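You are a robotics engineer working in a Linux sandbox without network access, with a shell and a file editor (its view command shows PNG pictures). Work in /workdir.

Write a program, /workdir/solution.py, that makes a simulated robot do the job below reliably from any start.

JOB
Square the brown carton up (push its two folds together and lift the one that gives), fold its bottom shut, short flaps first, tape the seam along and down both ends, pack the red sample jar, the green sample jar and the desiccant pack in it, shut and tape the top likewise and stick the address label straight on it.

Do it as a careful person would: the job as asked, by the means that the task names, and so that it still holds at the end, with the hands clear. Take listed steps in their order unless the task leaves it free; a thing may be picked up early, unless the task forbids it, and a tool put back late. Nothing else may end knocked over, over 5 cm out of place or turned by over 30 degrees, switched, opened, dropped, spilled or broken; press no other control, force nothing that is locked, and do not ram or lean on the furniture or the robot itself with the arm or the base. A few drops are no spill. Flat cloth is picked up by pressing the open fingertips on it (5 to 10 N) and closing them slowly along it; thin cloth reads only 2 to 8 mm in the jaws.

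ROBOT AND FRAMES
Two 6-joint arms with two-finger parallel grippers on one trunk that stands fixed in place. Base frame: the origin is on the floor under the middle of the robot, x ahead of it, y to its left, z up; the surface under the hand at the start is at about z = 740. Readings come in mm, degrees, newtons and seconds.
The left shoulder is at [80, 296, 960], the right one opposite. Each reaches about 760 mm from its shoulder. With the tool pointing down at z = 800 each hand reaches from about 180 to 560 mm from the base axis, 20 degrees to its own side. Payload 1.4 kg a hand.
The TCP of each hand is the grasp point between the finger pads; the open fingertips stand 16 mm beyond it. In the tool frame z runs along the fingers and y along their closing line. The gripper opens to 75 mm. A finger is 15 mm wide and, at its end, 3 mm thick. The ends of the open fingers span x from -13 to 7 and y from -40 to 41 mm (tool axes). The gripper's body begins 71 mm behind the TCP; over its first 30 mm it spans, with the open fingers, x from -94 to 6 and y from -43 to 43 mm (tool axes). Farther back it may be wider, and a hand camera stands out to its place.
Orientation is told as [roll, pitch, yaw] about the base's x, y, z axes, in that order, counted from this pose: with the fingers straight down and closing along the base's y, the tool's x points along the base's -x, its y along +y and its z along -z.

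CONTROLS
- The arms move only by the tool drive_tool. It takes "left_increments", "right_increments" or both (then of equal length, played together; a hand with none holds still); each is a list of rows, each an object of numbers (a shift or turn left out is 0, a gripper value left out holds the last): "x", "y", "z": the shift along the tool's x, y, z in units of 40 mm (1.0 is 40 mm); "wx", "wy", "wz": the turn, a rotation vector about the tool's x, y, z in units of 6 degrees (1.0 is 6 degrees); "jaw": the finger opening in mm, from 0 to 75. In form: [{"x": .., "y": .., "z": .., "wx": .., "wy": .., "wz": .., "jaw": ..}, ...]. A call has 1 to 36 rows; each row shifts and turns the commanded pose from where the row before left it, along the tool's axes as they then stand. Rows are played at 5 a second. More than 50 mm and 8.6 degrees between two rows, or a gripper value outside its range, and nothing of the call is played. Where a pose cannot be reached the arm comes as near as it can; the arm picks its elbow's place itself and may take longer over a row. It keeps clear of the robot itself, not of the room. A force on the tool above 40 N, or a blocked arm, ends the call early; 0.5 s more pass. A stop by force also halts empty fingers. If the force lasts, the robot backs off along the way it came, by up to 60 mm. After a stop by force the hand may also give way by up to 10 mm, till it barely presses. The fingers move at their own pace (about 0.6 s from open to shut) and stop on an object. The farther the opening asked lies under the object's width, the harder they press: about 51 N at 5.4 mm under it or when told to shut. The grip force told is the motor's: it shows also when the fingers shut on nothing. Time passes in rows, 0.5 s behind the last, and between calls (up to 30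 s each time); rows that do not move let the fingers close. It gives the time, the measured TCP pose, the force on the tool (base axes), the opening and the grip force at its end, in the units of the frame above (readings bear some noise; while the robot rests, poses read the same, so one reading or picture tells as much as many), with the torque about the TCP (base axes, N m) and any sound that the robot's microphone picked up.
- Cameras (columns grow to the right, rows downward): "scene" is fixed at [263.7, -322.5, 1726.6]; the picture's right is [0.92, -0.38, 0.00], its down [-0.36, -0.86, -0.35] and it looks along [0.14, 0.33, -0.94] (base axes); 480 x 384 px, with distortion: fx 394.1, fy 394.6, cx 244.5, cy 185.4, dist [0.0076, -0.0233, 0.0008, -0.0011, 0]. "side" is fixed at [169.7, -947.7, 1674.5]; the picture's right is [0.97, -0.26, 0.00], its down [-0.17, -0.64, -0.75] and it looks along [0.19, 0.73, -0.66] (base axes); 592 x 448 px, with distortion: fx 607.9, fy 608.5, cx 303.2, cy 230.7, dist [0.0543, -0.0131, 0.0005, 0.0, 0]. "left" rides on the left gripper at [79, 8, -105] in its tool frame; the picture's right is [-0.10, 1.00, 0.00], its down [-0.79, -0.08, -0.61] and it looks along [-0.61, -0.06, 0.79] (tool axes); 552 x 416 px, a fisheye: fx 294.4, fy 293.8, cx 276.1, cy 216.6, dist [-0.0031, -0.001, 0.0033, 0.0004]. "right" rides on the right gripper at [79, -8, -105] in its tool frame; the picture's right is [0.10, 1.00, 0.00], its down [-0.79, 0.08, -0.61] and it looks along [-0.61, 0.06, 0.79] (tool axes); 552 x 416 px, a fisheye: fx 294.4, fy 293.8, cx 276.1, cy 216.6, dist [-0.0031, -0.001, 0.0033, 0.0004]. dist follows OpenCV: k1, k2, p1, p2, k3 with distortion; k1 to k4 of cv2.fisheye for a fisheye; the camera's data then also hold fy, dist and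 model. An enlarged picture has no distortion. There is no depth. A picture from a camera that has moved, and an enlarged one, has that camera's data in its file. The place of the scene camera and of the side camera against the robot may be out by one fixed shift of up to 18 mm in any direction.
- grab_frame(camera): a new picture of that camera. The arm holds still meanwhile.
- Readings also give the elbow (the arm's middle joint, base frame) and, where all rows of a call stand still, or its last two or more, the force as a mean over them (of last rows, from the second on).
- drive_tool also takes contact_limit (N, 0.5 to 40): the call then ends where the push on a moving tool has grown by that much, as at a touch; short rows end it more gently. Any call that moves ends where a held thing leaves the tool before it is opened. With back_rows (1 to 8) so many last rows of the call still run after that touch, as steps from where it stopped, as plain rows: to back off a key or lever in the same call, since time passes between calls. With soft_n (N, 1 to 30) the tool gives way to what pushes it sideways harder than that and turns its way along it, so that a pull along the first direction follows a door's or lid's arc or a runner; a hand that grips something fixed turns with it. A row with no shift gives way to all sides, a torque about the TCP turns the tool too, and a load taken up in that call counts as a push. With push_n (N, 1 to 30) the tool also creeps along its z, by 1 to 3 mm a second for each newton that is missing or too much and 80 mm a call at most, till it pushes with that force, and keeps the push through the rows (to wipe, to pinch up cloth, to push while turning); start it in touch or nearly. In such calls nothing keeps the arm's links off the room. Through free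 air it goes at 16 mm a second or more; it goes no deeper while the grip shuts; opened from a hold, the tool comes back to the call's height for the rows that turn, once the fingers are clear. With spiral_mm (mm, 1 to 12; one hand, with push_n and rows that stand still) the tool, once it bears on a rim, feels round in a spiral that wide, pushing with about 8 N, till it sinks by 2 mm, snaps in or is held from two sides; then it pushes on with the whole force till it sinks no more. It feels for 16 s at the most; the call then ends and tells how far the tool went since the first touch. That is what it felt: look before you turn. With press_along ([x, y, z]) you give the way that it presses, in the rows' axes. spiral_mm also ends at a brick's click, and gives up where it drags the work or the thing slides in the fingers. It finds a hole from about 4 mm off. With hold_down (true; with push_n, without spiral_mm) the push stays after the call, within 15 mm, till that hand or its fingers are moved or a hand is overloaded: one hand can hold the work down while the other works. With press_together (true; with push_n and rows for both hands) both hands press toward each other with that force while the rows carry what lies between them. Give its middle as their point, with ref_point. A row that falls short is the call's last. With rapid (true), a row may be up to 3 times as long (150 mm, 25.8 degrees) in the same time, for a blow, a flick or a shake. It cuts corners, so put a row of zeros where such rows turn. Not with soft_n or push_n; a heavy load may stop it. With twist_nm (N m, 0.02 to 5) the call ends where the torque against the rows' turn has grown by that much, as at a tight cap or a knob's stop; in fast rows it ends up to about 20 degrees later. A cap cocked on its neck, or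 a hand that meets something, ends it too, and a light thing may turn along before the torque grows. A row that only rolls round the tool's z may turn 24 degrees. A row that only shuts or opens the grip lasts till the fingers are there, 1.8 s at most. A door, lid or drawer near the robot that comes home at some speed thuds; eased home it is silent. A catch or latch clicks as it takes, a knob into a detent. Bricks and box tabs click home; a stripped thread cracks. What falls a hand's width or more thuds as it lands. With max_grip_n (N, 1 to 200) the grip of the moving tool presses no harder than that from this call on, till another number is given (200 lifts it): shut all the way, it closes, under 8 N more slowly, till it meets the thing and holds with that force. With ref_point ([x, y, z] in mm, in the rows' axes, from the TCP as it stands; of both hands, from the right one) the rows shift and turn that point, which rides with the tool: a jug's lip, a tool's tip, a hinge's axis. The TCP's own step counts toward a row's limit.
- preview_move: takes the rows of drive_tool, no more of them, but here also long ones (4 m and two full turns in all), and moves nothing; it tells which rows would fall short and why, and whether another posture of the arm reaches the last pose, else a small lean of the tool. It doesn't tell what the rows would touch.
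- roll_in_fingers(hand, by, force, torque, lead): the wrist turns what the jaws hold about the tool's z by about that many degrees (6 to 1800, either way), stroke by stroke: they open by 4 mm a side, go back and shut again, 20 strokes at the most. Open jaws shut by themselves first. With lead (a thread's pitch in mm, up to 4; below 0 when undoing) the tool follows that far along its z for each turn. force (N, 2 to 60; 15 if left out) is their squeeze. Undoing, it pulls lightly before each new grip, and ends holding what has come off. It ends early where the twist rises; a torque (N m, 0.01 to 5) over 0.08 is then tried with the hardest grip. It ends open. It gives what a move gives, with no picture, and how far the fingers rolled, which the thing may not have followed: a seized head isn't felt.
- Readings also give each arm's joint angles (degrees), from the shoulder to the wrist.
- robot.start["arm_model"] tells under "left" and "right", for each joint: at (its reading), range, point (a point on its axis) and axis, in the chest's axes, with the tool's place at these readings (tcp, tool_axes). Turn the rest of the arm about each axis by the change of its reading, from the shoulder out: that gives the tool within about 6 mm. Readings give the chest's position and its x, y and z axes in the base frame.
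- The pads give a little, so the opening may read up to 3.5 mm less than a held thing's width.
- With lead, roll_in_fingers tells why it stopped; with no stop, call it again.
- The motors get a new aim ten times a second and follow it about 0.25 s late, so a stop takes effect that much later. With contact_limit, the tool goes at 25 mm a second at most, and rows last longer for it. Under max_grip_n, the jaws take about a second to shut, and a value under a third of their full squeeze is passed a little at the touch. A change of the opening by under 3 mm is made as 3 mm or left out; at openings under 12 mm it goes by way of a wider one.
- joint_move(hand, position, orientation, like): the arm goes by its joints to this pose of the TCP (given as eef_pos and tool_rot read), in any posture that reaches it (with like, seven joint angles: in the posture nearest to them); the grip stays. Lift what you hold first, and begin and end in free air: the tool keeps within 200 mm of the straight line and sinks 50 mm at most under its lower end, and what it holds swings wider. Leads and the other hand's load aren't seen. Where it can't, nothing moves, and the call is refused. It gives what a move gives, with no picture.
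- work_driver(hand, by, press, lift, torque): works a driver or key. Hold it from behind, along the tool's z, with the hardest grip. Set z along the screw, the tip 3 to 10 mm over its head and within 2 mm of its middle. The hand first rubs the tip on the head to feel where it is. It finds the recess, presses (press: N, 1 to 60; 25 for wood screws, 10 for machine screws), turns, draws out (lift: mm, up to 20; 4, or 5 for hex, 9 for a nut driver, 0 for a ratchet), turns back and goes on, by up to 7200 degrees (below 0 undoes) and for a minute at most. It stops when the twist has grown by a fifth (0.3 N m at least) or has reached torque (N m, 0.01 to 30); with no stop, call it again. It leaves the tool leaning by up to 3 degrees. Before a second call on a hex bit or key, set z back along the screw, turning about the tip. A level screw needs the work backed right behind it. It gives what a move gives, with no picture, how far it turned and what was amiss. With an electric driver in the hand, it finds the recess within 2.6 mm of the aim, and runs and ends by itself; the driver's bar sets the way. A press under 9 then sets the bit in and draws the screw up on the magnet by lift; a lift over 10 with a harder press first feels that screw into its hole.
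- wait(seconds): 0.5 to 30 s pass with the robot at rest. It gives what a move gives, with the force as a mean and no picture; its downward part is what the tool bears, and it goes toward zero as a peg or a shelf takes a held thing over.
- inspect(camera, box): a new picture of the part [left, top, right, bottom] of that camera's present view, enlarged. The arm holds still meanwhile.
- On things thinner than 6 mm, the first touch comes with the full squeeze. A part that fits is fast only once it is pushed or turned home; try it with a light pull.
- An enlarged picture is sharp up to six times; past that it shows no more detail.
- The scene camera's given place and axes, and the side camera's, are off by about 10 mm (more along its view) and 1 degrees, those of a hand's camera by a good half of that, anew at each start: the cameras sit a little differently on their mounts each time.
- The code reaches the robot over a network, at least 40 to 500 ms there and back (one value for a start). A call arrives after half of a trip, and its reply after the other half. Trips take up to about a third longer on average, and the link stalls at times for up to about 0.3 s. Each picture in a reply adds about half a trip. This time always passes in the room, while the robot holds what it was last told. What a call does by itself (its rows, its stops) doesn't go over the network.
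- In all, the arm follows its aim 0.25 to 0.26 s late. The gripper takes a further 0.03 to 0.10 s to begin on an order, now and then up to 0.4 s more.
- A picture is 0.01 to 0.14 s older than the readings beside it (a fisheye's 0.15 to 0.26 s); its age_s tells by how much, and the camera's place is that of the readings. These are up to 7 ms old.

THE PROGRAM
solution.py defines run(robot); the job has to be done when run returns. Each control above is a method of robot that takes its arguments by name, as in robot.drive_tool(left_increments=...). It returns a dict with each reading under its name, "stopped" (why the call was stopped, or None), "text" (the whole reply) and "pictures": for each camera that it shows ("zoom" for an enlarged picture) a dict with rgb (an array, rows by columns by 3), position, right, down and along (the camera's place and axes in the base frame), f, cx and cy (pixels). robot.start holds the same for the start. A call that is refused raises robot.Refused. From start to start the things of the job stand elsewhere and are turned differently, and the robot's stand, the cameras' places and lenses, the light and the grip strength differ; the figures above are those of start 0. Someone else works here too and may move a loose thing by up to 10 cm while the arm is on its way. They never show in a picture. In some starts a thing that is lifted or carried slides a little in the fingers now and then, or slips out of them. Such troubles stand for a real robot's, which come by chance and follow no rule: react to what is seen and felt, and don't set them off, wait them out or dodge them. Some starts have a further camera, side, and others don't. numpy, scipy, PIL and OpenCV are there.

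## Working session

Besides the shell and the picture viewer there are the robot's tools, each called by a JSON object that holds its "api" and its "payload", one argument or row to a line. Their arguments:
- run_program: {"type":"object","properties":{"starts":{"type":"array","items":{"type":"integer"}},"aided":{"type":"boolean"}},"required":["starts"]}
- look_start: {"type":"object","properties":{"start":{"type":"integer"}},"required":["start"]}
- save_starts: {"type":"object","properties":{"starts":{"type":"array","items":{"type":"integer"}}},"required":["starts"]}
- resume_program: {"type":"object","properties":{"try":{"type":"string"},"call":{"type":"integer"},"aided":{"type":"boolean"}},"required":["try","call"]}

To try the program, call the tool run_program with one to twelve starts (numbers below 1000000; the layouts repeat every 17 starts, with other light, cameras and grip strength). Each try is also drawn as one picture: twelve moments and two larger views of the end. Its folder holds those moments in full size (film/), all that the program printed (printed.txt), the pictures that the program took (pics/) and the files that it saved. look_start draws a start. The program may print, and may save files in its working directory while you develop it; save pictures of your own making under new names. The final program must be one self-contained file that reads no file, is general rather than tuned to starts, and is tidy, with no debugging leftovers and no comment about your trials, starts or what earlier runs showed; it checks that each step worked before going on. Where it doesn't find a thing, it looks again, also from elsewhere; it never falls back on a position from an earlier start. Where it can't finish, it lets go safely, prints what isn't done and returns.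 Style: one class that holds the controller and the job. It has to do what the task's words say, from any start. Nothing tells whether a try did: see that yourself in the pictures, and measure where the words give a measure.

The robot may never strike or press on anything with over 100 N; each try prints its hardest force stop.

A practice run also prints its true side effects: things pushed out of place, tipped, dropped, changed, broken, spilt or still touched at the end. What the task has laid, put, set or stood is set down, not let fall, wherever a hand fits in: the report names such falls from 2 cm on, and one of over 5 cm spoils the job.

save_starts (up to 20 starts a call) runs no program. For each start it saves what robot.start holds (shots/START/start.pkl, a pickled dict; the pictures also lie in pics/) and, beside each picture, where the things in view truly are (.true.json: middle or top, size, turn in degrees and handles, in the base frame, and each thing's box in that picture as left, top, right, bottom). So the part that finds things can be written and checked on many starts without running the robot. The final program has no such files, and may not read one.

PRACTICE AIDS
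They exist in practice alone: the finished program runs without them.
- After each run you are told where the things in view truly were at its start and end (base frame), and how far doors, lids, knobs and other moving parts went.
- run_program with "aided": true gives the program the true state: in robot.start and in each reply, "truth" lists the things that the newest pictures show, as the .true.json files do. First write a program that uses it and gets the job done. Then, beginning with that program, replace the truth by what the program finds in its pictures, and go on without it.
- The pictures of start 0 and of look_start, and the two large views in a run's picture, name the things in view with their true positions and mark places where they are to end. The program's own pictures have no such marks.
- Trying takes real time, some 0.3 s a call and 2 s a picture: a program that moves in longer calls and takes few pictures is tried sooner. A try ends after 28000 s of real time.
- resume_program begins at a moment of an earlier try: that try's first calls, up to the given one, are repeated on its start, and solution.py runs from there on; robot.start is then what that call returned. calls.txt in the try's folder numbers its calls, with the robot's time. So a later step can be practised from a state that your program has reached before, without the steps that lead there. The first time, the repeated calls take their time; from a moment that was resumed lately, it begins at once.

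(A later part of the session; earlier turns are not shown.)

```bash
cd /workdir && cat src/e_close.py src/h_job.py src/z_tail.py
```

```text
    # ---- folding the flaps

    def facing(self, heading):
        """Describe the standing carton from the end that lies nearest to a heading."""
        if abs(wrap(self.carton[2] - heading)) > 90:
            self.carton[2] += 180
            self.carton[4:] = np.roll(self.carton[4:], 2)
        self.carton[2] = heading + wrap(self.carton[2] - heading)
        return self.carton[:3].copy()

    def on_flap(self, place, side, angle, along=102, pitch=80, force=0, up=0, back=0, radius=55):
        """A hand that pinches a long flap at some angle; with a force it folds the flap and holds the carton down."""
        bend, (c, s) = rx(side * angle), cs(self.carton[3])
        point = vec(-80 * c * side, 80 * s * side, HINGE[self.stance] + up) + bend @ (along, CARD / 2 * side, radius)
        torque = side * (.5 - .055 * force * cs(angle)[1]) * (force > 0) * EX
        return local(place, point, bend @ aim(180, pitch), -force * EZ, (0, 0, back), torque)

    def bring(self, heading, shift=0, slack=0):
        """Slide and turn the standing carton to a station: shut, between the fingertips; open, by a long flap."""
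        for _ in range(4):
            now, goal = self.facing(heading), self.stations[heading] - shift * EY
            if norm((now - goal) * (.7, 1, 2.5)) < self.slack + slack and now[0] > self.near_edge + 85 * (heading == TAPING):
                return
            self.make_room()
            if self.shut():
                self.drag(goal)
                self.locate()
                continue
            goal = now + (goal - now) / max(1, abs(goal[2] - now[2]) / 70)

            def path(grasp):
                hand, side, turn, along, pitch = grasp
                angle = self.carton[5 + side]

                def at(share, up, back=0):
                    return self.on_flap(now + (goal - now) * share + (0, 0, turn), side * round(cs(turn)[0]), angle,
                                        along, pitch, 0, up, back)

                return {hand: [at(0, 30, 45), at(0, 0), *(at(f, 4) for f in np.linspace(0, 1, 6)), at(1, -2), at(1, 30, 45)]}

            grasps = product((RIGHT, LEFT), (-1, 1), (0, 180), (0, 40, -40, 90), (20, 35, 50, 65))
            (hand, path), = path(self.choose(sorted(grasps, key=lambda g: abs(g[3])), path)).items()
            self.approach({hand: path[0]}, 60)
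            self.move({hand: path[1]})
            self.pinch_card(hand)
            self.expect(goal)
            self.move({hand: path[2:-1]}, hold=1)
            self.grip(hand, 50)
            self.move({hand: path[-1]})
            self.locate()
        raise RuntimeError('the carton does not get to its station')

    def fold_pair(self, place, flaps, hinge, reach, torque, end, postures):
        """Overbend the flaps to the left and right of a place, both at once so that the carton does not slide.
        One that is ahead is pressed nearer to its hinge and harder."""
        rest = dict(zip(HANDS, self.carton[flaps]))
        first = min(rest.values())

        def tip(hand, change, angle, off=4, share=0):
            lead = max(min(rest[hand], 60) - angle, 0)
            (c, s), side, radius = cs(angle + lead), SIDE[hand], reach - lead / 3.5
            point = (0, side * (hinge[0] - radius * s + off * c), HINGE[self.stance] + hinge[1] + radius * c + off * s)
            axes = aim(*vec(*postures[hand]) + (side * change[0], change[1] - max(angle - 70, 0) / 5, 0))
            return local(place, point, axes, vec(0, -side * c, -s) * share * torque / radius)

        def tips(change):
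            moments = [(first, 40), (first, 10), (first, 4, .3),
                       *((angle, 4, min(1, .3 + (angle - first) / 10)) for angle in np.linspace(first + 3, end, 15)),
                       (end - 20, 4), (end - 40, 10), (end - 50, 45)]
            return {hand: [tip(hand, change, *moment) for moment in moments] for hand in HANDS}

        paths = tips(self.choose(product((0, 15, 30), (0, -7, -14)), tips, opening=0))
        self.approach({hand: path[0] for hand, path in paths.items()}, 0)
        self.move({hand: path[1:-3] for hand, path in paths.items()}, step=8, hold=2)
        self.carton[flaps] = end * .55
        self.expect()
        self.move({hand: path[-3:] for hand, path in paths.items()})

    def fold_short(self):
        self.bring(90, slack=20)
        self.fold_pair(self.facing(90) - (0, 0, 90), [5, 7], (116, -3), 62, 330, 124,
                       {LEFT: (-90, 52, 0), RIGHT: (90, 52, 0)})

    def roll_flap(self, flap, rest):
        """Pinch a long flap and fold it as far as it takes to get onto the short ones."""
        self.move({LEFT: flap(rest)})
        self.pinch_card(LEFT)
        self.move({LEFT: [flap(angle, force=5) for angle in np.linspace(rest, 35, 4)]}, step=8, turn=4)
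        require(self.miss(LEFT) < 18, 'a long flap has jammed')

    def overbend(self, flap):
        self.move({LEFT: [flap(55, force=5), flap(77, force=5)]}, step=8, turn=5, hold=1)
        self.move({LEFT: [flap(60, force=2), flap(40)]}, step=8, turn=5)

    def fold_far(self):
        """Overbend the far long flap, while the right hand's open fingers keep the short ones down."""
        self.bring(90)
        place, rest = self.facing(90), self.carton[4]
        flap, heading = partial(self.on_flap, place, -1), -92 if self.tries[self.stance, 'fold_far'] < 2 else -102

        def wedge(height, pitch, y, force=0):
            return local(place, (0, y, HINGE[self.stance] + height), aim(heading, pitch), -force * EZ)

        self.approach({LEFT: flap(rest, 160, up=15), RIGHT: wedge(105, 26, 30)}, {LEFT: 50, RIGHT: 75})
        self.move({RIGHT: [wedge(60, 14, 38), wedge(30, 8, 50), wedge(-28, 4, 57, 6)]}, step=12)
        self.roll_flap(flap, rest)
        self.move({LEFT: [flap(angle, force=5) for angle in (29, 29, 36, 48)],
                   RIGHT: [wedge(-18, 4, 57), wedge(12, 7, 56), wedge(55, 14, 46), wedge(105, 26, 33)]}, turn=5)
        self.park(RIGHT)
        self.overbend(flap)
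        self.expect(flaps=(40, 85, self.carton[6], 85))
        self.grip(LEFT, 30)
        self.move({LEFT: flap(40, 160, up=15)}, step=20)

    def fold_near(self):
        """Overbend the near long flap, and turn the carton by it for taping."""
        self.bring(90)
        place, goal = self.facing(90), self.stations[TAPING] + (0, 0, 180)
        (far, rest), flap = self.carton[[4, 6]], partial(self.on_flap, place, 1)
        require(far > 22, 'the far flap is open')
        self.approach({LEFT: flap(rest, 160, up=15)}, 50)
        self.roll_flap(flap, rest)
        self.overbend(flap)
        self.expect(goal, flaps=(far, 85, 40, 85))
        flap = partial(self.on_flap, goal, 1, 40)
        self.move({LEFT: [*(self.on_flap(at, 1, 40, up=8) for at in np.linspace(place, goal, 6)), flap(up=-2)]}, turn=5)
        self.grip(LEFT, 24)
        self.move({LEFT: flap(115, radius=105)}, step=20)

    def press_long(self):
        """Press both long flaps right down, so that they come to rest within one hand's span."""
        self.bring(TAPING)
        self.fold_pair(self.facing(TAPING), [6, 4], (81, 0), 58, 600, 90, {LEFT: (-45, 62, -30), RIGHT: (90, 58, 50)})

    # ---- taping

    @staticmethod
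    def wielding(grasp, roller, axes, force=(0, 0, 0), weight=4.3):
        """The right hand on the gun, whose roller is to be at a point and press with a force."""
        shift, turn = grasp
        torque = np.cross(axes @ (BALANCE - ROLLER) / 1000, weight * EZ)
        return way(roller, axes @ turn, force + weight * EZ, (ROLLER - shift) @ turn, torque)

    def on_gun(self, grasp, place, up=0, weight=0):
        return self.wielding(grasp, spot(place, ROLLER + (29 + up) * EZ), rz(place[2]), weight=weight)

    def plan_gun(self, grasp, *places):
        return {RIGHT: [self.on_gun(grasp, place, up) for place in places for up in (0, 85)]}

    def take_gun(self, grasp):
        place = self.place['gun']
        self.transit(RIGHT, self.on_gun(grasp, place, 85), jaw=62)
        self.confirm('gun', RIGHT)
        self.move({RIGHT: self.on_gun(grasp, place)}, step=10, hold=1)
        self.grip(RIGHT, 0)
        require(17 < self.width(RIGHT) < 27, 'the gun is not in the fingers')
        del self.things['gun']
        self.held = RIGHT, 'gun', partial(self.lay_gun, place)
        self.gun_home = place if self.gun_home is None else self.gun_home
        pitch = rotvec(rz(-place[2]) @ self.pose(RIGHT)[1] @ grasp[1].T)[1]
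        self.grasp, self.load[RIGHT] = (grasp[0], ry(pitch) @ grasp[1]), (GUN - grasp[0]) @ grasp[1]

    def sight_gun(self, lifted):
        """See how the gun sits in the fingers: lying, how deep; lifted, how far it has rocked."""
        camera, (shift, turn) = self.view(self.shoot(RIGHT)), self.grasp
        position, axes = self.pose(RIGHT, camera['joints'])

        def grasp(x):
            return shift + x * (1, 1, not lifted), ry(x[2] * lifted) @ turn

        def score(x):
            shift, turn = grasp(x)
            return self.overlap(camera, [(hue, position + (points - 29 * EZ - shift) @ turn @ axes.T) for hue, points in ROLL])

        x = climb(score, (0, 0, 0), (6, 3, 5))[0]
        self.grasp = grasp(x)
        require(norm(x) < 15, 'the gun has slid in the fingers')

    def lay_gun(self, place, over=90):
        self.transit(RIGHT, self.on_gun(self.grasp, place, over, 4.3), step=25)
        self.move({RIGHT: [self.on_gun(self.grasp, place, 12, 4.3), self.on_gun(self.grasp, place)]}, step=8, turn=4, hold=1)
        self.note('gun', place)
        self.release(RIGHT, 62)
        self.move({RIGHT: self.on_gun(self.grasp, place, 85)})

    def swing_gun(self):
        """Push the end of the handle round toward the robot."""
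        start, end = (spot(self.place['gun'], point) for point in ((-40, -35, 28), (-25, 65, 28)))
        self.touch([(start, 40, 0), (start, 0, 0), (end, 0, 0), (end, 40, 0)], product((-30, 0, -60), (25, 45)), 0, ('gun',))
        self.look_for('gun')

    def shift_gun(self, goal):
        def plan(grasp):
            return self.plan_gun(grasp, self.place['gun'], goal)

        if self.best(FORWARD, plan, without=('gun',), opening=62) is None:
            self.swing_gun()
        self.take_gun(self.choose(FORWARD, plan, without=('gun',), opening=62))
        self.move({RIGHT: self.on_gun(self.grasp, self.place['gun'], 20, 4.3)}, step=10)
        self.lay_gun(goal, 20)
        self.look_for('gun')

    def gun_astray(self):
        return self.gun_home is not None and norm((self.place['gun'] - self.gun_home) * (1, 1, 2)) > 25

    def return_gun(self):
        self.look_for('gun')
        self.shift_gun(self.gun_home)

    def ready_gun(self, zone, grasps):
        """See that the gun lies clear of a zone, and so that it can be taken by some grasps."""
        def fits(place, margin, grasps):
            bounds = self.bounds('gun', place)
            gap = min(distance(zone, bounds).min(), distance(corners(bounds).reshape(-1, 3), self.things['placard']).min())
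            return gap > 2 * margin and all(self.room(self.plan_gun(grasp, place), ('gun',), 62) > margin for grasp in grasps)

        if fits(self.place['gun'], 4, grasps):
            return
        now = self.place['gun']
        places = [vec(x, now[1] + y, heading) for x in np.arange(max(self.near_edge + 10, 280), 540, 20)
                  for y in range(-160, 121, 20) for heading in (-5, 10, 25, 35, 45)]
        places.sort(key=lambda place: norm(spot(place, BALANCE) - spot(now, BALANCE)) + abs(place[2] - 30))
        wishes = [(margin, [FORWARD[1], *wanted]) for wanted in ([REVERSED], grasps) for margin in (10, 5)]
        goal = next((place for wish in wishes for place in places if fits(place, *wish)), None)
        require(goal is not None, 'there is no place for the gun')
        self.shift_gun(goal)

    def tape(self):
        """Hold the long flaps shut and run the gun up the far end, along the seam and down the near end."""
        self.bring(TAPING)
        self.look_for('gun')
        self.ready_gun(self.make_room(), [REVERSED])
        place, top = self.facing(TAPING), HINGE[self.stance] + CARD
        turn = rz(place[2])

        def roller(x, z, lean, push=0, weight=0):
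            return self.wielding(self.grasp, spot(place, (x, 0, top + z)), turn @ rx(90) @ rz(lean - 90), turn @ (push, 0, -weight))

        def rolling():
            return (self.point(RIGHT, (ROLLER - self.grasp[0]) @ self.grasp[1]) - spot(place, top * EZ)) @ turn

        def astride(x, y, z, force=0):
            return local(place, (x, y, top + z), aim(0, 32 + z / 12), -force * EZ)

        def amid(heading, z, push=0):
            return local(place, (-15, 4, top + z), aim(heading, 52 + z / 8, -60), push * (heading / 10 - 6) * EZ)

        amid = partial(amid, self.choose((-60, -55, -50, -45), lambda heading: {LEFT: [amid(heading, 30)]}, good=5))
        self.approach({LEFT: astride(-75, 0, 100)}, 75)
        self.move({LEFT: [astride(-75, 0, 50 * (1 - f), 14 * f) for f in np.linspace(0, 1, 6)]}, step=10)
        self.move({LEFT: [astride(-75, 0, 0, force) for force in (22, 22, 14)]}, step=10, jaw=45)
        self.rival = self.stance, self.carton.copy()
        self.expect(flaps=[90] * 4)
        self.take_gun(REVERSED)
        self.sight_gun(False)
        self.move({RIGHT: self.on_gun(self.grasp, self.place['gun'], 90, 4.3)}, step=12)
        self.transit(RIGHT, roller(165, -50, 8), step=25)
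        self.sight_gun(True)
        self.move({RIGHT: [roller(131, -50, 8), roller(131, -50, 8, -5)]}, step=6, hold=2)
        self.move({RIGHT: [roller(131, -30, 8, -6), roller(131, -8, 8, -6)]}, step=6)
        self.move({RIGHT: [roller(131, -8, 8), roller(135, 34, 14), roller(102, 34, 14)]}, step=8, hold=1)
        self.move({RIGHT: [roller(102, 12, 14), roller(102, 12, 14, 0, 8)]}, step=6, hold=1)
        self.probe()
        require(abs(rolling()[2] - 12) < 10, 'the roller is not on top')
        self.move({RIGHT: roller(52, 12, 15, 0, 10)}, step=6)
        self.move({LEFT: [astride(-75, 0, 0), astride(-92, 0, 28), astride(-140, 60, 60)]}, step=12)
        self.park(LEFT)
        self.move({RIGHT: [roller(-20, 12, 20, 0, 9), roller(-55, 12, 25, 0, 9), roller(-88, 12, 35, 0, 8)]}, step=7, hold=1)
        astray = rolling() - (-88, 0, 12)
        self.move({RIGHT: roller(-109 - astray[0], 12, 35, 0, 8)}, step=6, hold=1)
        self.probe()
        top += astray[2]
        self.move({RIGHT: [roller(-106, 14, 35), roller(-112, 26, 42), roller(-146, 22, 50), roller(-146, -16, 55)]}, step=6)
        self.transit(LEFT, amid(30), jaw=0)
        self.move({LEFT: [amid(0), amid(0, 1)]}, step=8)
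        self.probe()
        self.move({RIGHT: [roller(-131, -16, 55), roller(-131, -16, 55, 5.5)]}, step=6, hold=1)
        self.probe()
        self.move({RIGHT: roller(-131, -55, 58, 5.5)}, step=6, hold=1)
        self.probe()
        self.move({RIGHT: roller(-131, -55, 36, 5)}, step=6, turn=4)
        self.probe()
        self.move({RIGHT: [roller(-131, -55, 36), roller(-170, -55, 45)]}, step=10)
        self.probe()
        self.stroked = True
        self.move({LEFT: [amid(0), amid(30)]})
        self.park(LEFT)
        self.move({RIGHT: roller(-170, 100, 25)}, step=10)
        self.lay_gun(self.place['gun'])

    def inspect_tape(self):
        """See whether the tape runs along the whole seam and far enough down both ends."""
        place, top = self.facing(TAPING), HINGE[self.stance] + CARD

        def taped(camera, points):
            lines = spot(place, np.array(points)[:, None] + np.outer((-50, -8, 8, 50), EY))
            return (sample(camera['warm'], project(camera, lines)) @ (-1, 1, 1, -1) > .4).all()

        self.transit(RIGHT, (*self.pose(RIGHT, LOOKOUT), np.zeros(6)))
        far, near = ([(x, 0, top - z) for z in (14, 23, 32, 41)] for x in (118.4, -118.4))
        if (taped(self.view(self.shoot(RIGHT)), far) and taped(self.cameras[1], near)
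                and taped(self.cameras[0], [(x, 0, top) for x in np.linspace(-108, 108, 19)])):
            self.taped.add(self.stance)
        self.stroked = False

    # ---- turning over

    def roll_quarter(self):
        """Squeeze the long walls, with the hands level so that their tips grip, and roll the carton a quarter turn."""
        heading, along, low, high, goal, shift, stance = {
            INVERTED: (TAPING, 0, 117, 118.4, moved(self.stations[ROLLING], -14, 0), 14, ON_END),
            ON_END: (ROLLING, -44, 118.4, 98, vec(480, self.stations[TAPING][1] + 15, -38), 0, UPRIGHT)}[self.stance]
        self.bring(heading, slack=16 * (self.stance == ON_END))
        start = moved(self.facing(heading), along, 0)

        def squeeze(posture, angle, up=0, force=8, out=0, weight=0):
            aside, (turn, roll), base = posture
            axes = {LEFT: aim(turn, 78, roll), RIGHT: ry(base + angle) @ rx(90) @ DOWN @ ry(12.5)}
            place, height = start + (goal - aside * vec(.8, 1, 0) - start) * angle / 90, vec(low, high) @ cs(angle) + up
            return {hand: local(place, (0, side * (83.4 + out), height), axes[hand], (0, -side * force, weight), (-5, 0, 16))
                    for hand, side in SIDE.items()}

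        def plan(posture):
            return both(*(squeeze(posture, *moment) for moment in ((0, 15, 0, 30), (0,), (45,), (90, -3), (90, 15, 0, 30))))

        postures = product((0, 15, 30), ((-45, -45), (-41, -55), (-47, -75), (-47, -100)), (248, 243, 253, 238, 233))
        posture = self.choose(postures, plan, good=6, without=('carton', 'gun', *GOODS))
        self.make_room(plan(posture))
        at = partial(squeeze, posture)
        self.approach(at(0, 15, 0, 30), {LEFT: 0, RIGHT: 60})
        self.move(both(at(0, 0, 0, 5), at(0, 0, 0, -1), at(0)), step=6, hold=1)
        require(max(map(self.miss, HANDS)) < 20, 'the carton is not between the fingers')
        self.rival, self.stance = (self.stance, self.carton.copy()), stance
        self.expect(moved(goal - posture[0] * vec(.8, 1, 0), shift, 0), 90, [90 * (stance == ON_END)] * 4)
        for angles in ((0, 10, 20), (30, 40, 50), (60, 70, 80, 90)):
            self.move(both(*(at(angle, 16, weight=.9) for angle in angles)), step=10, turn=4)
            self.probe()
            require(max(map(self.miss, HANDS)) < 25, 'the carton has slipped')
        self.move(both(at(90, -3), at(90, -1, 0), at(90, 0, 0, 10), at(90, 15, 0, 30)), step=8)

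    def probe(self, at=None):
        pass

    # ---- the job

    def next_step(self):
        """The step that the state of the job calls for, or None when all is done."""
        if self.carton is None:
            return self.calibrate
        if 'anything' in self.things:
            return self.survey
        shear, long, short = self.carton[3], self.carton[[4, 6]], self.carton[[5, 7]]
        if self.stance == LYING:
            return self.open_flat if shear < 10 else self.stand_up if abs(shear - 90) < 12 else self.lock_tube
        if self.taped and self.stance != UPRIGHT:
            return self.roll_quarter
        if self.stance == UPRIGHT and len(self.packed) < len(GOODS):
            return self.pack
        if self.stance not in self.taped:
            if self.stroked and self.shut():
                return self.inspect_tape
            if long.min() < 22:
                return self.fold_near if long.max() > 22 else self.fold_far if short.min() > 62 else self.fold_short
            return self.tape if long.min() > 42 and self.tries[self.stance, 'press_long'] else self.press_long
        if self.labelled != 'stuck':
            return self.press_label if self.labelled else self.stick_label
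        return self.return_gun if self.gun_astray() else None

    def withdraw(self, hand):
        """Draw a hand back the way that leaves it the most room, and then up."""
        position, axes = self.target[hand][:2]
        ways = [-axes[:, 2], EZ, EZ - axes[:, 2], EZ / 2 - EX, EZ / 2 + EY * SIDE[hand]]
        paths = [[(position + direction / norm(direction) * length + up * EZ, axes, np.zeros(6))
                  for length, up in ((35, 0), (70, 0), (70, rise))] for rise in (90, 30) for direction in ways]
        path = self.best(paths, lambda path: {hand: path}, good=4, least=-30, without=())
        if path and min(self.solve(hand, waypoint)[1] for waypoint in path) > 1:
            self.move({hand: path}, step=10)

    def recover(self, keep=('label',)):
        """Stop pushing, let go of the carton, put back what is held and take the hands aside."""
        count = 3 + int(max(self.rows_between(hand, self.command[hand], self.joints(hand), 10, 3) for hand in HANDS))
        self.play({hand: list(np.linspace(self.command[hand], self.joints(hand), count)[1:]) for hand in HANDS})
        self.resync_targets()
        holder, name, put_back = self.held or (None, None, None)
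        if name in ('gun', *GOODS) and self.width(holder) < 12:
            at = self.point(holder, np.zeros(3))
            self.note(name, self.place[name] if name == 'gun' else vec(*at[:2], self.place[name][2]))
            self.release(holder, 60)
        for hand in (RIGHT, LEFT):
            if norm(self.command[hand] - PARKED[hand]) > 8:
                if hand != holder and self.jaw[hand] == 0 and self.width(hand) > 1.5:
                    self.grip(hand, 40)
                with suppress(RuntimeError):
                    self.withdraw(hand)
        if self.held and name not in keep:
            self.park(OTHER[holder])
            put_back()
        self.park()
        for hand in HANDS:
            self.anchor(hand)

    def work(self):
        """Take step after step, and after each look at what it has made of the carton."""
        troubles, troubled = 0, False
        while troubles < 15:
            try:
                if troubled:
                    self.recover()
                if self.carton is not None and 'anything' not in self.things:
                    self.locate()
                step, self.slack, troubled = self.next_step(), 17 if troubled else 27, False
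                if step is None:
                    return print('The carton is packed, taped and labelled.')
                self.tries[self.stance, step.__name__] += 1
                if self.tries[self.stance, step.__name__] > 10:
                    break
                step()
            except (RuntimeError, self.robot.Refused) as trouble:
                print('Trouble:', trouble)
                troubles, troubled = troubles + 1, True
        self.give_up()

    def give_up(self):
        """Let go where things stand, and tell what is not done."""
        for _ in range(3):
            with suppress(RuntimeError, self.robot.Refused):
                self.recover(keep=())
                break
        done = {'squaring the carton up': self.stance != LYING, 'taping the bottom': INVERTED in self.taped,
                'packing the goods': len(self.packed) == len(GOODS), 'taping the top': UPRIGHT in self.taped,
                'sticking the label on': self.labelled == 'stuck', 'putting the tape gun back': not self.gun_astray()}
        print('Not done:', ', '.join(part for part in done if not done[part]))

def run(robot):
    with warnings.catch_warnings():
        warnings.simplefilter('ignore')
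        Packer(robot).work()
```

```bash
cd /workdir && cat src/c_see.py
```

```text
    # ---- cameras

    def shoot(self, name, centre=None, radius=0):
        """A new picture as log brightness and two log colour ratios; enlarged about a point if given."""
        if centre is None:
            reply = self.robot.grab_frame(camera=name)
        else:
            camera = self.view(self.given[name] | {'name': name})
            middle, size = project(camera, centre), vec(*camera['size'])
            half = np.minimum(radius * camera['f'] / norm(centre - camera['position']) * size / size[1], size / 2)
            middle = np.clip(middle, half, size - half)
            reply = self.robot.inspect(camera=name, box=np.r_[middle - half, middle + half].round().astype(int).tolist())
        picture = reply['pictures'][name if centre is None else 'zoom']
        return self.develop(picture, name, self.joints(name) if name in HANDS else None)

    @staticmethod
    def develop(picture, name, joints):
        red, green, blue = np.log(cv2.GaussianBlur(picture['rgb'].astype(np.float32), (0, 0), .7) + 4).transpose(2, 0, 1)
        light, warm, green = (red + green + blue) / 3, red - blue, green - (red + blue) / 2
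        grey = (abs(warm) < .3) & (abs(green) < .2) & (light > np.percentile(light, 40))
        light, warm, green = (image - np.median(image[grey]) for image in (light, warm, green))
        hues = {'card': ramp(warm, .25, .45) * ramp(warm, 1.05, .85) * ramp(green, -.2, -.1),
                'orange': ramp(warm, .85, 1.1) * ramp(green, -.25, -.1),
                'red': ramp(warm, .5, .8) * ramp(green, -.15, -.3),
                'green': ramp(green, .15, .3),
                'blue': ramp(warm, -.3, -.55) * ramp(light, -1.4, -1.1),
                'dark': ramp(light, -1.1, -1.4),
                'bare': ramp(abs(warm), .45, .25) * ramp(abs(green), .25, .15) * ramp(light, -.85, -.6)}
        evidence = [image - hues['bare'] * (.1 if hue in GOODS else 1) for hue, image in hues.items()]
        return picture | {'name': name, 'joints': joints, 'light': light, 'warm': warm, 'hues': hues,
                          'evidence': np.array(evidence, np.float32)}

    def view(self, picture):
        """The picture with its camera where the calibration says that it truly is."""
        name, position = picture['name'], vec(*picture['position'])
        axes = np.c_[picture['right'], picture['down'], picture['along']]
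        if name in HANDS:
            read, true = forward(name, picture['joints']), self.pose(name, picture['joints'])
            turn = true[1] @ read[1].T
            position, axes = true[0] + turn @ (position - read[0]), turn @ axes
        mount = self.mount[name]
        return picture | {'position': position + axes @ mount[:3], 'axes': axes @ turned(mount[3:])}

    @staticmethod
    def rim(boxes, spacing):
        """Points along the boards' long edges: board, place and direction in the board's frame."""
        index, places, directions = [], [], []
        for i, half in enumerate(boxes[2]):
            for axis in (0, 2):
                count = int(2 * half[axis] / spacing)
                for face, end in ((1, 1), (1, -1), (-1, 1), (-1, -1)):
                    place = np.full((count, 3), float(end))
                    place[:, axis], place[:, 1] = (np.arange(count) + .5) / count * 2 - 1, face
                    index.append(np.full(count, i))
                    places.append(place * half)
                    directions.append(np.tile(np.eye(3)[axis], (count, 1)))
        return map(np.concatenate, (index, places, directions))

    @staticmethod
    def spots(boxes, index, places):
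        return boxes[0][index] + np.einsum('nij,nj->ni', boxes[1][index], places)

    def outline(self, camera, boxes, spacing=10):
        """Points of the boards' silhouette, their pixels and their outward normals."""
        index, places, directions = self.rim(boxes, spacing)
        points = self.spots(boxes, index, places)
        directions = np.einsum('nij,nj->ni', boxes[1][index], directions)
        rays = points - camera['position']
        out = np.cross(rays / norm(rays)[:, None], directions)
        keep = (norm(out) > .25) & (rays @ camera['axes'][:, 2] > .3 * norm(rays))
        out *= (np.sign((out * (points - boxes[0][index])).sum(1)) / np.maximum(norm(out), 1e-6))[:, None]
        for beyond in (.3, 4):
            keep &= np.isinf(cast(boxes, camera['position'], rays + out * beyond)[0])
        pixels = project(camera, points)
        normals = (project(camera, points + directions) - pixels)[:, ::-1] * (1, -1)
        normals *= (np.sign((normals * (project(camera, points + out) - pixels)).sum(1)) / (norm(normals) + 1e-9))[:, None]
        return index[keep], places[keep], pixels[keep], normals[keep]

    @staticmethod
    def border(camera, pixels, normals, reach):
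        """How far along each normal card gives way to grey; nan where it does not."""
        t = np.arange(-reach - 5, reach + 5.1, .5)
        lines = pixels[:, None] + normals[:, None] * t[:, None]
        warm, light = sample(camera['warm'], lines), sample(camera['light'], lines)
        inside = warm[(warm > .35) & (warm < 1)]
        if len(inside) < 20:
            return np.full(len(pixels), np.nan)
        warm = warm / np.median(inside)
        lit = light > np.nanpercentile(light[:, -6:], 70) - .85
        k = np.arange(9, len(t) - 10)
        edge = ((warm[:, k] > .5) & (warm[:, k + 1] <= .5) & (abs(warm[:, k - 8] - 1.1) < .45) & (warm[:, k + 9] < .33)
                & lit[:, k + 6] & lit[:, k + 9])
        i, j = np.arange(len(pixels)), k[np.where(edge, abs(t[k]), np.inf).argmin(1)]
        return np.where(edge.any(1), t[j] + .5 * (warm[i, j] - .5) / (warm[i, j] - warm[i, j + 1] + 1e-9), np.nan)

    def track(self, scene, prior, sigma, reaches=(30, 16, 8, 4, 3)):
        """Fit x so that the silhouettes of scene(x), a list of (camera, boxes), lie on the pictures'
        edges.  Returns x and for each picture the share of its silhouette that agrees."""
        x, sigma = vec(*prior), vec(*sigma)

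        def misses(x):
            return [((project(camera, self.spots(boxes, index, places)) - pixels) * normals).sum(1)
                    for (camera, boxes), (index, places, pixels, normals) in zip(scene(x), matches)]

        for reach in reaches:
            matches, counts = [], []
            for camera, boxes in scene(x):
                index, places, pixels, normals = self.outline(camera, boxes)
                shift = self.border(camera, pixels, normals, reach)
                found = np.isfinite(shift)
                matches.append([a[found] for a in (index, places, pixels + normals * shift[:, None], normals)])
                counts.append(max(len(found), 1))
            miss = np.concatenate(misses(x))
            slope = np.array([np.concatenate(misses(x + .01 * e)) - miss for e in np.diag(sigma)]).T / .01
            change = np.zeros(len(x))
            for scale in np.geomspace(reach, max(reach / 5, .8), 6):
                weight = (1 + ((miss + slope @ change) / scale) ** 2) ** -2 / max(scale, 1.5) ** 2
                change = -np.linalg.solve(slope.T @ (slope * weight[:, None]) + np.eye(len(x)),
                                          slope.T @ (weight * miss) + (x - prior) / sigma)
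            x = x + change * sigma
        return x, vec(*[(abs(miss) < 2).sum() / count for miss, count in zip(misses(x), counts)])

    @staticmethod
    def overlap(camera, solids):
        """How many pixels of their own hue, less those of bare table, some convex solids cover.
        Each solid is (hue, corner points)."""
        canvas = np.zeros(camera['light'].shape, np.uint8)
        for hue, points in sorted(solids, key=lambda solid: -norm(solid[1].mean(0) - camera['position'])):
            hull = cv2.convexHull((project(camera, points) * 16).astype(np.int32))
            cv2.fillConvexPoly(canvas, hull, 1 + list(camera['hues']).index(hue), shift=4)
        return sum(cv2.sumElems(cv2.copyTo(camera['evidence'][k], (canvas == k + 1).view(np.uint8)))[0]
                   for k, hue in enumerate(camera['hues']) if hue in dict(solids))

    @staticmethod
    def overhead(camera, centre, half, height, scale):
        """The picture's hues redrawn on a level plane, with x down the rows and y along the columns."""
        x, y = (centre[k] + scale * np.arange(-int(half[k] / scale), int(half[k] / scale) + 1) for k in (0, 1))
        points = np.stack(np.broadcast_arrays(x[:, None], y[None], height), -1)
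        pixels = project(camera, points)
        light, warm = sample(camera['light'], pixels), sample(camera['warm'], pixels)
        grey = (abs(warm) < .15) & (light > -.7)
        light = light - (np.median(light[grey]) if grey.any() else 0)
        hues = {name: sample(image, pixels) for name, image in camera['hues'].items()}
        hues['white'] = ramp(light, .08, .22) * ramp(abs(warm), .4, .25)
        hues['grey'] = ramp(light, -.45, -.7) * ramp(warm, .4, .25)
        return points, {name: np.nan_to_num(image).astype(np.float32) for name, image in hues.items()}

    def match(self, camera, centre, half, height, parts, headings, scale=1.5, without=()):
        """Best place and heading of a flat template, and its score of at most 1.  Each part is
        (colour, weight, x, y, half length, half width); a half width of None makes a disc."""
        points, colours = self.overhead(camera, centre, half, height, scale)
        for boxes in without:
            hidden = np.isfinite(cast(boxes, camera['position'], points.reshape(-1, 3) - camera['position'])[0])
            colours = {name: image * ~hidden.reshape(image.shape) for name, image in colours.items()}
        size = int(max(np.hypot(abs(p[2]) + p[4], abs(p[3]) + (p[5] or p[4])) for p in parts) / scale) + 1
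        u, v = np.mgrid[-size:size + 1, -size:size + 1] * scale

        def score(heading):
            c, s = cs(heading)
            kernels = {part[0]: 0 for part in parts}
            for colour, weight, x, y, length, width in parts:
                a, b = c * u + s * v - x, c * v - s * u - y
                depth = length - np.hypot(a, b) if width is None else np.minimum(length - abs(a), width - abs(b))
                kernels[colour] += weight * ramp(depth, -scale / 2, scale / 2).astype(np.float32)
            total = sum(cv2.filter2D(colours[name], -1, kernel, borderType=cv2.BORDER_CONSTANT)
                        for name, kernel in kernels.items())
            total = cv2.GaussianBlur(total, (0, 0), 1.5) / sum(np.maximum(k, 0).sum() for k in kernels.values())
            return total.max(), heading, points[np.unravel_index(total.argmax(), total.shape)][:2]

        best = max(map(score, headings), key=lambda result: result[0])
        if len(headings) > 1:
            step = headings[1] - headings[0]
            best = max(map(score, best[1] + step * np.linspace(-.8, .8, 9)), key=lambda result: result[0])
        return vec(*best[2], best[1]), best[0]

    # ---- finding things

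    def boards(self, state):
        """The carton at (x, y, heading, shear, four flap angles).  Lying, it rests on its front wall with
        its top toward the heading, and the flaps are the bottom's; standing, the seam runs along the
        heading, and the flaps are the upper ones."""
        x, y, heading, shear, *flaps = (*state, 2, 0, 0, 0, 0) if len(state) == 3 else state
        if self.stance == LYING:
            centre, axes = vec(x, y, TABLE + CARD + 80 * cs(shear)[1]), rz(heading) @ np.c_[EY, EZ, EX]
            return panels(centre, axes, shear, (flaps, [0] * 4))
        if self.stance == ON_END:
            return panels(vec(x, y, TABLE + 118.4), rz(heading) @ ry(90), shear, ([0] * 4, [90] * 4))
        under = [90 * (self.stance == UPRIGHT)] * 4
        return panels(vec(x, y, TABLE + HINGE[self.stance] - 50.5), rz(heading), shear, (under, flaps))

    def cover(self, cameras, state):
        solids = [('card', points) for points in corners(self.boards(state))]
        return sum(self.overlap(camera, solids) for camera in cameras)

    def hunt(self, cameras, state):
        """The state with the place that fits best, should the carton have been shifted."""
        def score(place):
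            stray = norm((place - state[:3]) * (1, 1, 2))
            return self.cover(cameras, np.r_[place, state[3:]]) * (1 - .02 * stray / (stray + 50))

        fits = [climb(score, state[:3] + (0, 0, turn), (40, 40, 16), 4) for turn in (0, 50, -50)]
        return np.r_[max(fits, key=lambda fit: fit[1])[0], state[3:]]

    def shut(self):
        return (self.carton[4:] == 90).all()

    def expect(self, place=None, shear=None, flaps=None):
        """Change what is believed of the carton."""
        for part, value in ((slice(0, 3), place), (3, shear), (slice(4, 8), flaps)):
            if value is not None:
                self.carton[part] = value
        self.things['carton'] = self.boards(self.carton)

    def contrast(self, cameras, state, k):
        """How well the free edge of one flap lies on edges in the pictures."""
        boards = self.boards(state)
        centre, axes, half = (part[3 * k + 2 - (self.stance == LYING)] for part in boards)
        points = centre + (np.c_[np.linspace(-.92, .92, 24), np.zeros(24), np.ones(24)] * half) @ axes.T
        total = 0
        for camera in cameras:
            rays = points - camera['position']
            out = np.cross(rays, axes[:, 0])
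            out *= (np.sign(out @ axes[:, 2]) / norm(out))[:, None]
            pixels = project(camera, points + out * vec(-5, -3, 0, 3, 5)[:, None, None])
            light, warm = sample(camera['light'], pixels), sample(camera['warm'], pixels)
            step = sum(abs(image[:2].mean(0) - image[3:].mean(0)) for image in (light, warm / 2))
            flutes = abs(np.gradient(light[2])) - abs(np.gradient(light[0])) / 2 - abs(np.gradient(light[4])) / 2
            value = (np.minimum(step, .3) + np.clip(2 * flutes, 0, .3)) * ramp(warm[:3].max(0), .2, .4)
            seen = (cast(boards, camera['position'], rays)[0] > 1 - 7 / norm(rays)) & np.isfinite(value)
            total += np.where(seen, value, .1).mean()
        return total

    def fit_flaps(self, cameras, state, angles):
        """The state with each flap at the angle that fits the pictures best."""
        for k in (0, 2, 1, 3):
            trials = np.tile(state, (len(angles), 1))
            trials[:, 4 + k] = angles
            state = max(trials, key=lambda x: self.contrast(cameras, x, k) - abs(x - state).sum() / 600)
        return state

    def measure(self, cameras):
        """Fit the carton's stance, place, shear and flaps to some pictures."""
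        guesses = []
        for self.stance, state in filter(None, (self.rival, (self.stance, self.carton))):
            state = self.hunt(cameras[:1], state)
            guesses.append((self.cover(cameras, state), self.stance, state))
        _, self.stance, self.carton = max(guesses, key=lambda guess: guess[0])
        self.rival = next((guess[1:] for guess in guesses if guess[2] is not self.carton), None)
        flaps = self.carton[4:]
        body = climb(lambda x: self.cover(cameras, np.r_[x, flaps]), self.carton[:4], (12, 12, 6, 24), 4)[0]

        def scene(x):
            boards = self.boards(x[:8])
            return [(camera | {'axes': camera['axes'] @ turned([*slip, 0])}, boards)
                    for camera, slip in zip(cameras, x[8:].reshape(3, 2))]

        x, sigma = np.r_[body, flaps], [8, 8, 4, 5] + [.01 if self.shut() else 3] * 4 + [.03, .03] + [.15] * 4
        for reaches in ((10, 6, 3), (5, 3)):
            x = self.track(scene, np.r_[x[:8], np.zeros(6)], sigma, reaches)[0]
            if self.stance != LYING and not self.shut():
                x[:8] = self.fit_flaps([camera for camera, boards in scene(x)], x[:8], np.arange(-20, 121, 2.5))
        x, shares = self.track(scene, x, sigma, (3,))
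        require(shares.max() > .4 and shares.mean() > .3, 'the carton is not seen as expected')
        self.expect(x[:3], x[3], flaps if self.shut() else x[4:8])
        self.rival = None

    def locate(self):
        """Look at the carton with the scene camera and both hands."""
        self.park()
        pictures = [self.shoot('scene', spot(self.carton, (0, 0, 80)), 310), *map(self.shoot, HANDS)]
        self.cameras = [self.view(picture) for picture in pictures]
        self.measure(self.cameras)

    def glance(self, *hands):
        """Make sure, from the waiting hands, that the carton has not been moved."""
        cameras = [self.view(self.shoot(hand)) for hand in hands]
        found = self.hunt(cameras, self.carton)
        if norm((found - self.carton)[:3] * (1, 1, 2)) > 19 and self.cover(cameras, found) > 1.04 * self.cover(cameras, self.carton):
            self.expect(found[:3])
            raise RuntimeError('the carton has been moved')

    def search_flat(self, camera):
        """Rough place of the flat carton."""
        parts = [('card', 2, 0, 0, 130, 195), ('card', -1, 0, 0, 150, 215)]
        place, score = self.match(camera, (480, -150), (380, 480), TABLE + 8, parts, range(-90, 90, 5), 4)
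        require(score > .5, 'the flat carton is not in view')
        return self.track(lambda x: [(camera, self.boards(x))], place, (20, 20, 5), (12, 6, 3))[0]

    @staticmethod
    def wrong_way_round(cameras, place):
        """The dark slots between the flat carton's upper flaps belong to the left of its middle."""
        lines = np.array([[[(x, side + y, 8) for y in (-10, 0, 10)] for side in (35, -35)] for x in (-120, -100, -80, 80, 100, 120)])
        return np.nansum([sample(camera['light'], project(camera, spot(place, lines))) @ (1, -2, 1) @ (1, -1) for camera in cameras]) < 0

    def vantage_points(self, hand, place, count):
        """Widely differing postures from which a hand's camera sees the flat carton."""
        centre, found = vec(*place[:2], TABLE), []
        other = self.body(OTHER[hand])
        corners = centre + np.array([(x, y, 0) for x in (-130, 130) for y in (-195, 195)]) @ rz(place[2]).T
        for _ in range(20000):
            heading, pitch, roll, away, nod = self.random.uniform((0, 0, 0, 330, 5), (360, 55, 360, 470, 18))
            lens = aim(heading, pitch, roll)
            eye = centre - lens[:, 2] * away
            lens = lens @ ry(-nod)
            seen = (corners - eye) @ lens
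            if (abs(np.degrees(np.arctan2(seen[:, :2], seen[:, 2:]))) > (38, 48)).any():
                continue
            waypoint = way(eye, lens @ ry(37.7), at=LENS)
            q, margin = self.solve(hand, waypoint)
            if margin > 8:
                body = self.body(hand, q=q, opening=0)
                if min(*self.gaps(body, self.things.values()), self.apart(body, other)) > 40:
                    found.append((q, waypoint))
            if len(found) == 150:
                break
        chosen = found[:1]
        while len(chosen) < count:
            chosen.append(max(found, key=lambda a: min(norm(a[0] - b[0]) for b in chosen)))
        return [waypoint for q, waypoint in sorted(chosen, key=lambda a: a[0][5])]

    def adjust(self, pictures, place):
        """Fit joint offsets, camera mounts and the flat carton's place to the pictures."""
        def scene(x):
            self.offset = {LEFT: x[3:9], RIGHT: x[9:15]}
            self.mount = {LEFT: x[15:21], RIGHT: x[21:27], 'scene': x[27:33]}
            self.base = {hand: (SHOULDER[hand] + x[33:36] * SIDE[hand] + x[36] * EZ, turned([*x[37:], 0]))
                         for hand in HANDS}
            boxes = self.boards(x[:3])
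            return [(self.view(picture), boxes) for picture in pictures]

        sigma = [30, 30, 3] + [1, 1, 1, 3, 3, 3] * 2 + [4, 4, 5, .5, .5, .5] * 2 + [14, 14, 18, 1, 1, 1, 4, 2, 2, 6, .5, 1]
        x, shares = self.track(scene, np.r_[place, np.zeros(36)], sigma, (60, 45, 30, 16, 8, 4, 3, 3))
        scene(x)
        self.resync_targets()
        return x[:3], shares

    def note_placard(self, flat):
        """The placard leans back somewhere behind the flat carton."""
        foot = vec(max(655, flat[0] + 190), -105, TABLE)
        self.things['placard'] = (foot + ry(25) @ (100, 0, 170))[None], ry(25)[None], vec((100, 300, 200))

    @staticmethod
    def find_edge(cameras):
        """How far ahead of the robot the table begins."""
        points = np.stack(np.broadcast_arrays(np.arange(150, 460, 4)[:, None], np.arange(-500, 300, 10), TABLE), -1)
        light, bare = np.array([[sample(image, project(camera, points)) for image in (camera['light'], camera['hues']['bare'])]
                                for camera in cameras]).swapaxes(0, 1)
        steps = np.minimum(abs(light[:, 2:-1] - light[:, :-3]), .15) * bare[:, 3:]
        return points[1 + np.nanmean(steps, (0, 2)).argmax(), 0, 0]

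    def calibrate(self):
        """Find the readings' and the cameras' errors with the flat carton as the target."""
        for hand in (RIGHT, LEFT):
            self.park(hand)
            self.anchor(hand)
        for _ in range(3):
            place = self.search_flat(self.view(self.shoot('scene')))
            self.note_placard(place)
            pictures = []
            for hand in HANDS:
                for waypoint in self.vantage_points(hand, place, 7):
                    self.transit(hand, waypoint, jaw=0, step=45)
                    pictures.append(self.shoot(hand))
                self.park(hand)
                pictures.append(self.shoot(hand))
            pictures.append(self.shoot('scene', vec(*place[:2], TABLE), 290))
            place, shares = self.adjust(pictures, place)
            if self.wrong_way_round(map(self.view, pictures), place):
                place, shares = self.adjust(pictures, vec(*place[:2], wrap(place[2] + 180)))
            if np.sort(shares)[2] > .4 and shares[-1] > .5:
                self.carton = np.r_[place, 2, np.zeros(4)]
                self.near_edge = self.find_edge(map(self.view, pictures))
                return
        raise RuntimeError('the cameras could not be calibrated')

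    def find(self, name, camera, near=None):
        """Place (x, y, heading) of a jar, the desiccant pack, the label or the tape gun, or None."""
        jar = TABLE + 30, [(name, 1.5, 0, 0, 25, None), (name, -.5, 0, 0, 40, None)], [0], .45
        height, parts, headings, least = {
            'red': jar, 'green': jar,
            'pack': (TABLE + 22, [('white', 2, 0, 0, 45, 24), ('white', -1, 0, 0, 57, 36)], range(0, 180, 6), .45),
            'label': (TABLE + 75, [('white', 2, 0, 0, 57, 38), ('white', -1, 0, 0, 69, 50),
                                   ('grey', .5, 26, 0, 60, 59), ('grey', -.5, 0, 0, 57, 38)], range(-60, 60, 4), .45),
            'gun': (TABLE + 50, [('blue', 3, 2, 0, 62, 11), ('blue', 1, 129.5, 26.5, 33, None),
                                 ('orange', .5, 129.5, 26.5, 54, None), ('orange', -.5, 129.5, 26.5, 33, None)],
                    range(-60, 100, 4), .5)}[name]
        centre, half = ((480, -530), (330, 260)) if name == 'gun' else ((500, 130), (320, 330))
        if near is not None:
            centre, half = near[:2], (300, 300) if name == 'gun' else (170, 170)
        without = [self.things[key] for key in ('feeder', 'placard') if name == 'pack' and key in self.things]
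        place, score = self.match(camera, centre, half, height, parts, headings, without=without)
        if score < least:
            return None
        if name in SOLIDS:
            steps = (8, 8, 4 * (name == 'gun'))
            place = climb(lambda x: self.overlap(camera, [(hue, spot(x, p)) for hue, p in SOLIDS[name]]), place, steps)[0]
        return place

    @staticmethod
    def bounds(name, place):
        parts = {'label': [(26, 0, 59, 60, 37), (-45, 0, 14, 38, 38)], 'pack': [(0, 0, 45, 24, 12)],
                 'gun': [(94, -15, 155, 31, 30), (129.5, 26.5, 38, 54, 30), (129.5, 26.5, 54, 38, 30)]}
        return joined(box(spot(place, (x, y, half[2])), place[2], half)
                      for x, y, *half in parts.get(name, [(0, 0, 24, 24, 20)]))

    def note(self, name, place):
        """Remember where a thing is, also as an obstacle."""
        self.place[name] = place
        self.things['feeder' if name == 'label' else name] = self.bounds(name, place)

    def look_from_above(self, hand, point, height=290):
        """A picture from a hand's camera above a point on the table."""
        outward = np.degrees(np.arctan2(*(point - SHOULDER[hand])[1::-1]))
        options = [way(vec(*point[:2], TABLE + height) - rz(outward) @ (back, 0, 0), aim(outward, pitch), at=LENS)
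                   for pitch, back in ((-15, 30), (-8, 70), (0, 110), (10, 160), (20, 220), (25, 280), (30, 340))]
        self.transit(hand, self.choose(options, lambda option: {hand: [option]}, without=(), opening=75), jaw=75)
        return self.view(self.shoot(hand))

    def survey(self):
        """Find the label, the goods and the gun, from the scene camera and else from the hands."""
        missing = ['label', 'red', 'green', 'pack', 'gun']
        looks = [(None, None), (RIGHT, (480, -520)), (LEFT, (470, 170)), (LEFT, (400, 270)), (LEFT, (520, 60)),
                 (RIGHT, (400, -560)), (RIGHT, (550, -460))]
        for hand, point in looks:
            wanted = [name for name in missing if (name == 'gun') == (hand == RIGHT)]
            if wanted:
                camera = self.look_from_above(hand, vec(*point, TABLE), 350) if hand else self.view(self.shoot('scene', vec(490, 140, TABLE), 330))
                for name in wanted:
                    place = self.find(name, camera) if name != 'pack' or 'label' not in missing else None
                    if place is not None:
                        self.note(name, place)
                        missing.remove(name)
        if missing:
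            raise RuntimeError('not found: ' + ', '.join(missing))
        self.surveyed()

    def surveyed(self):
        del self.things['anything']
        self.expect()
        self.choose_stations()
```

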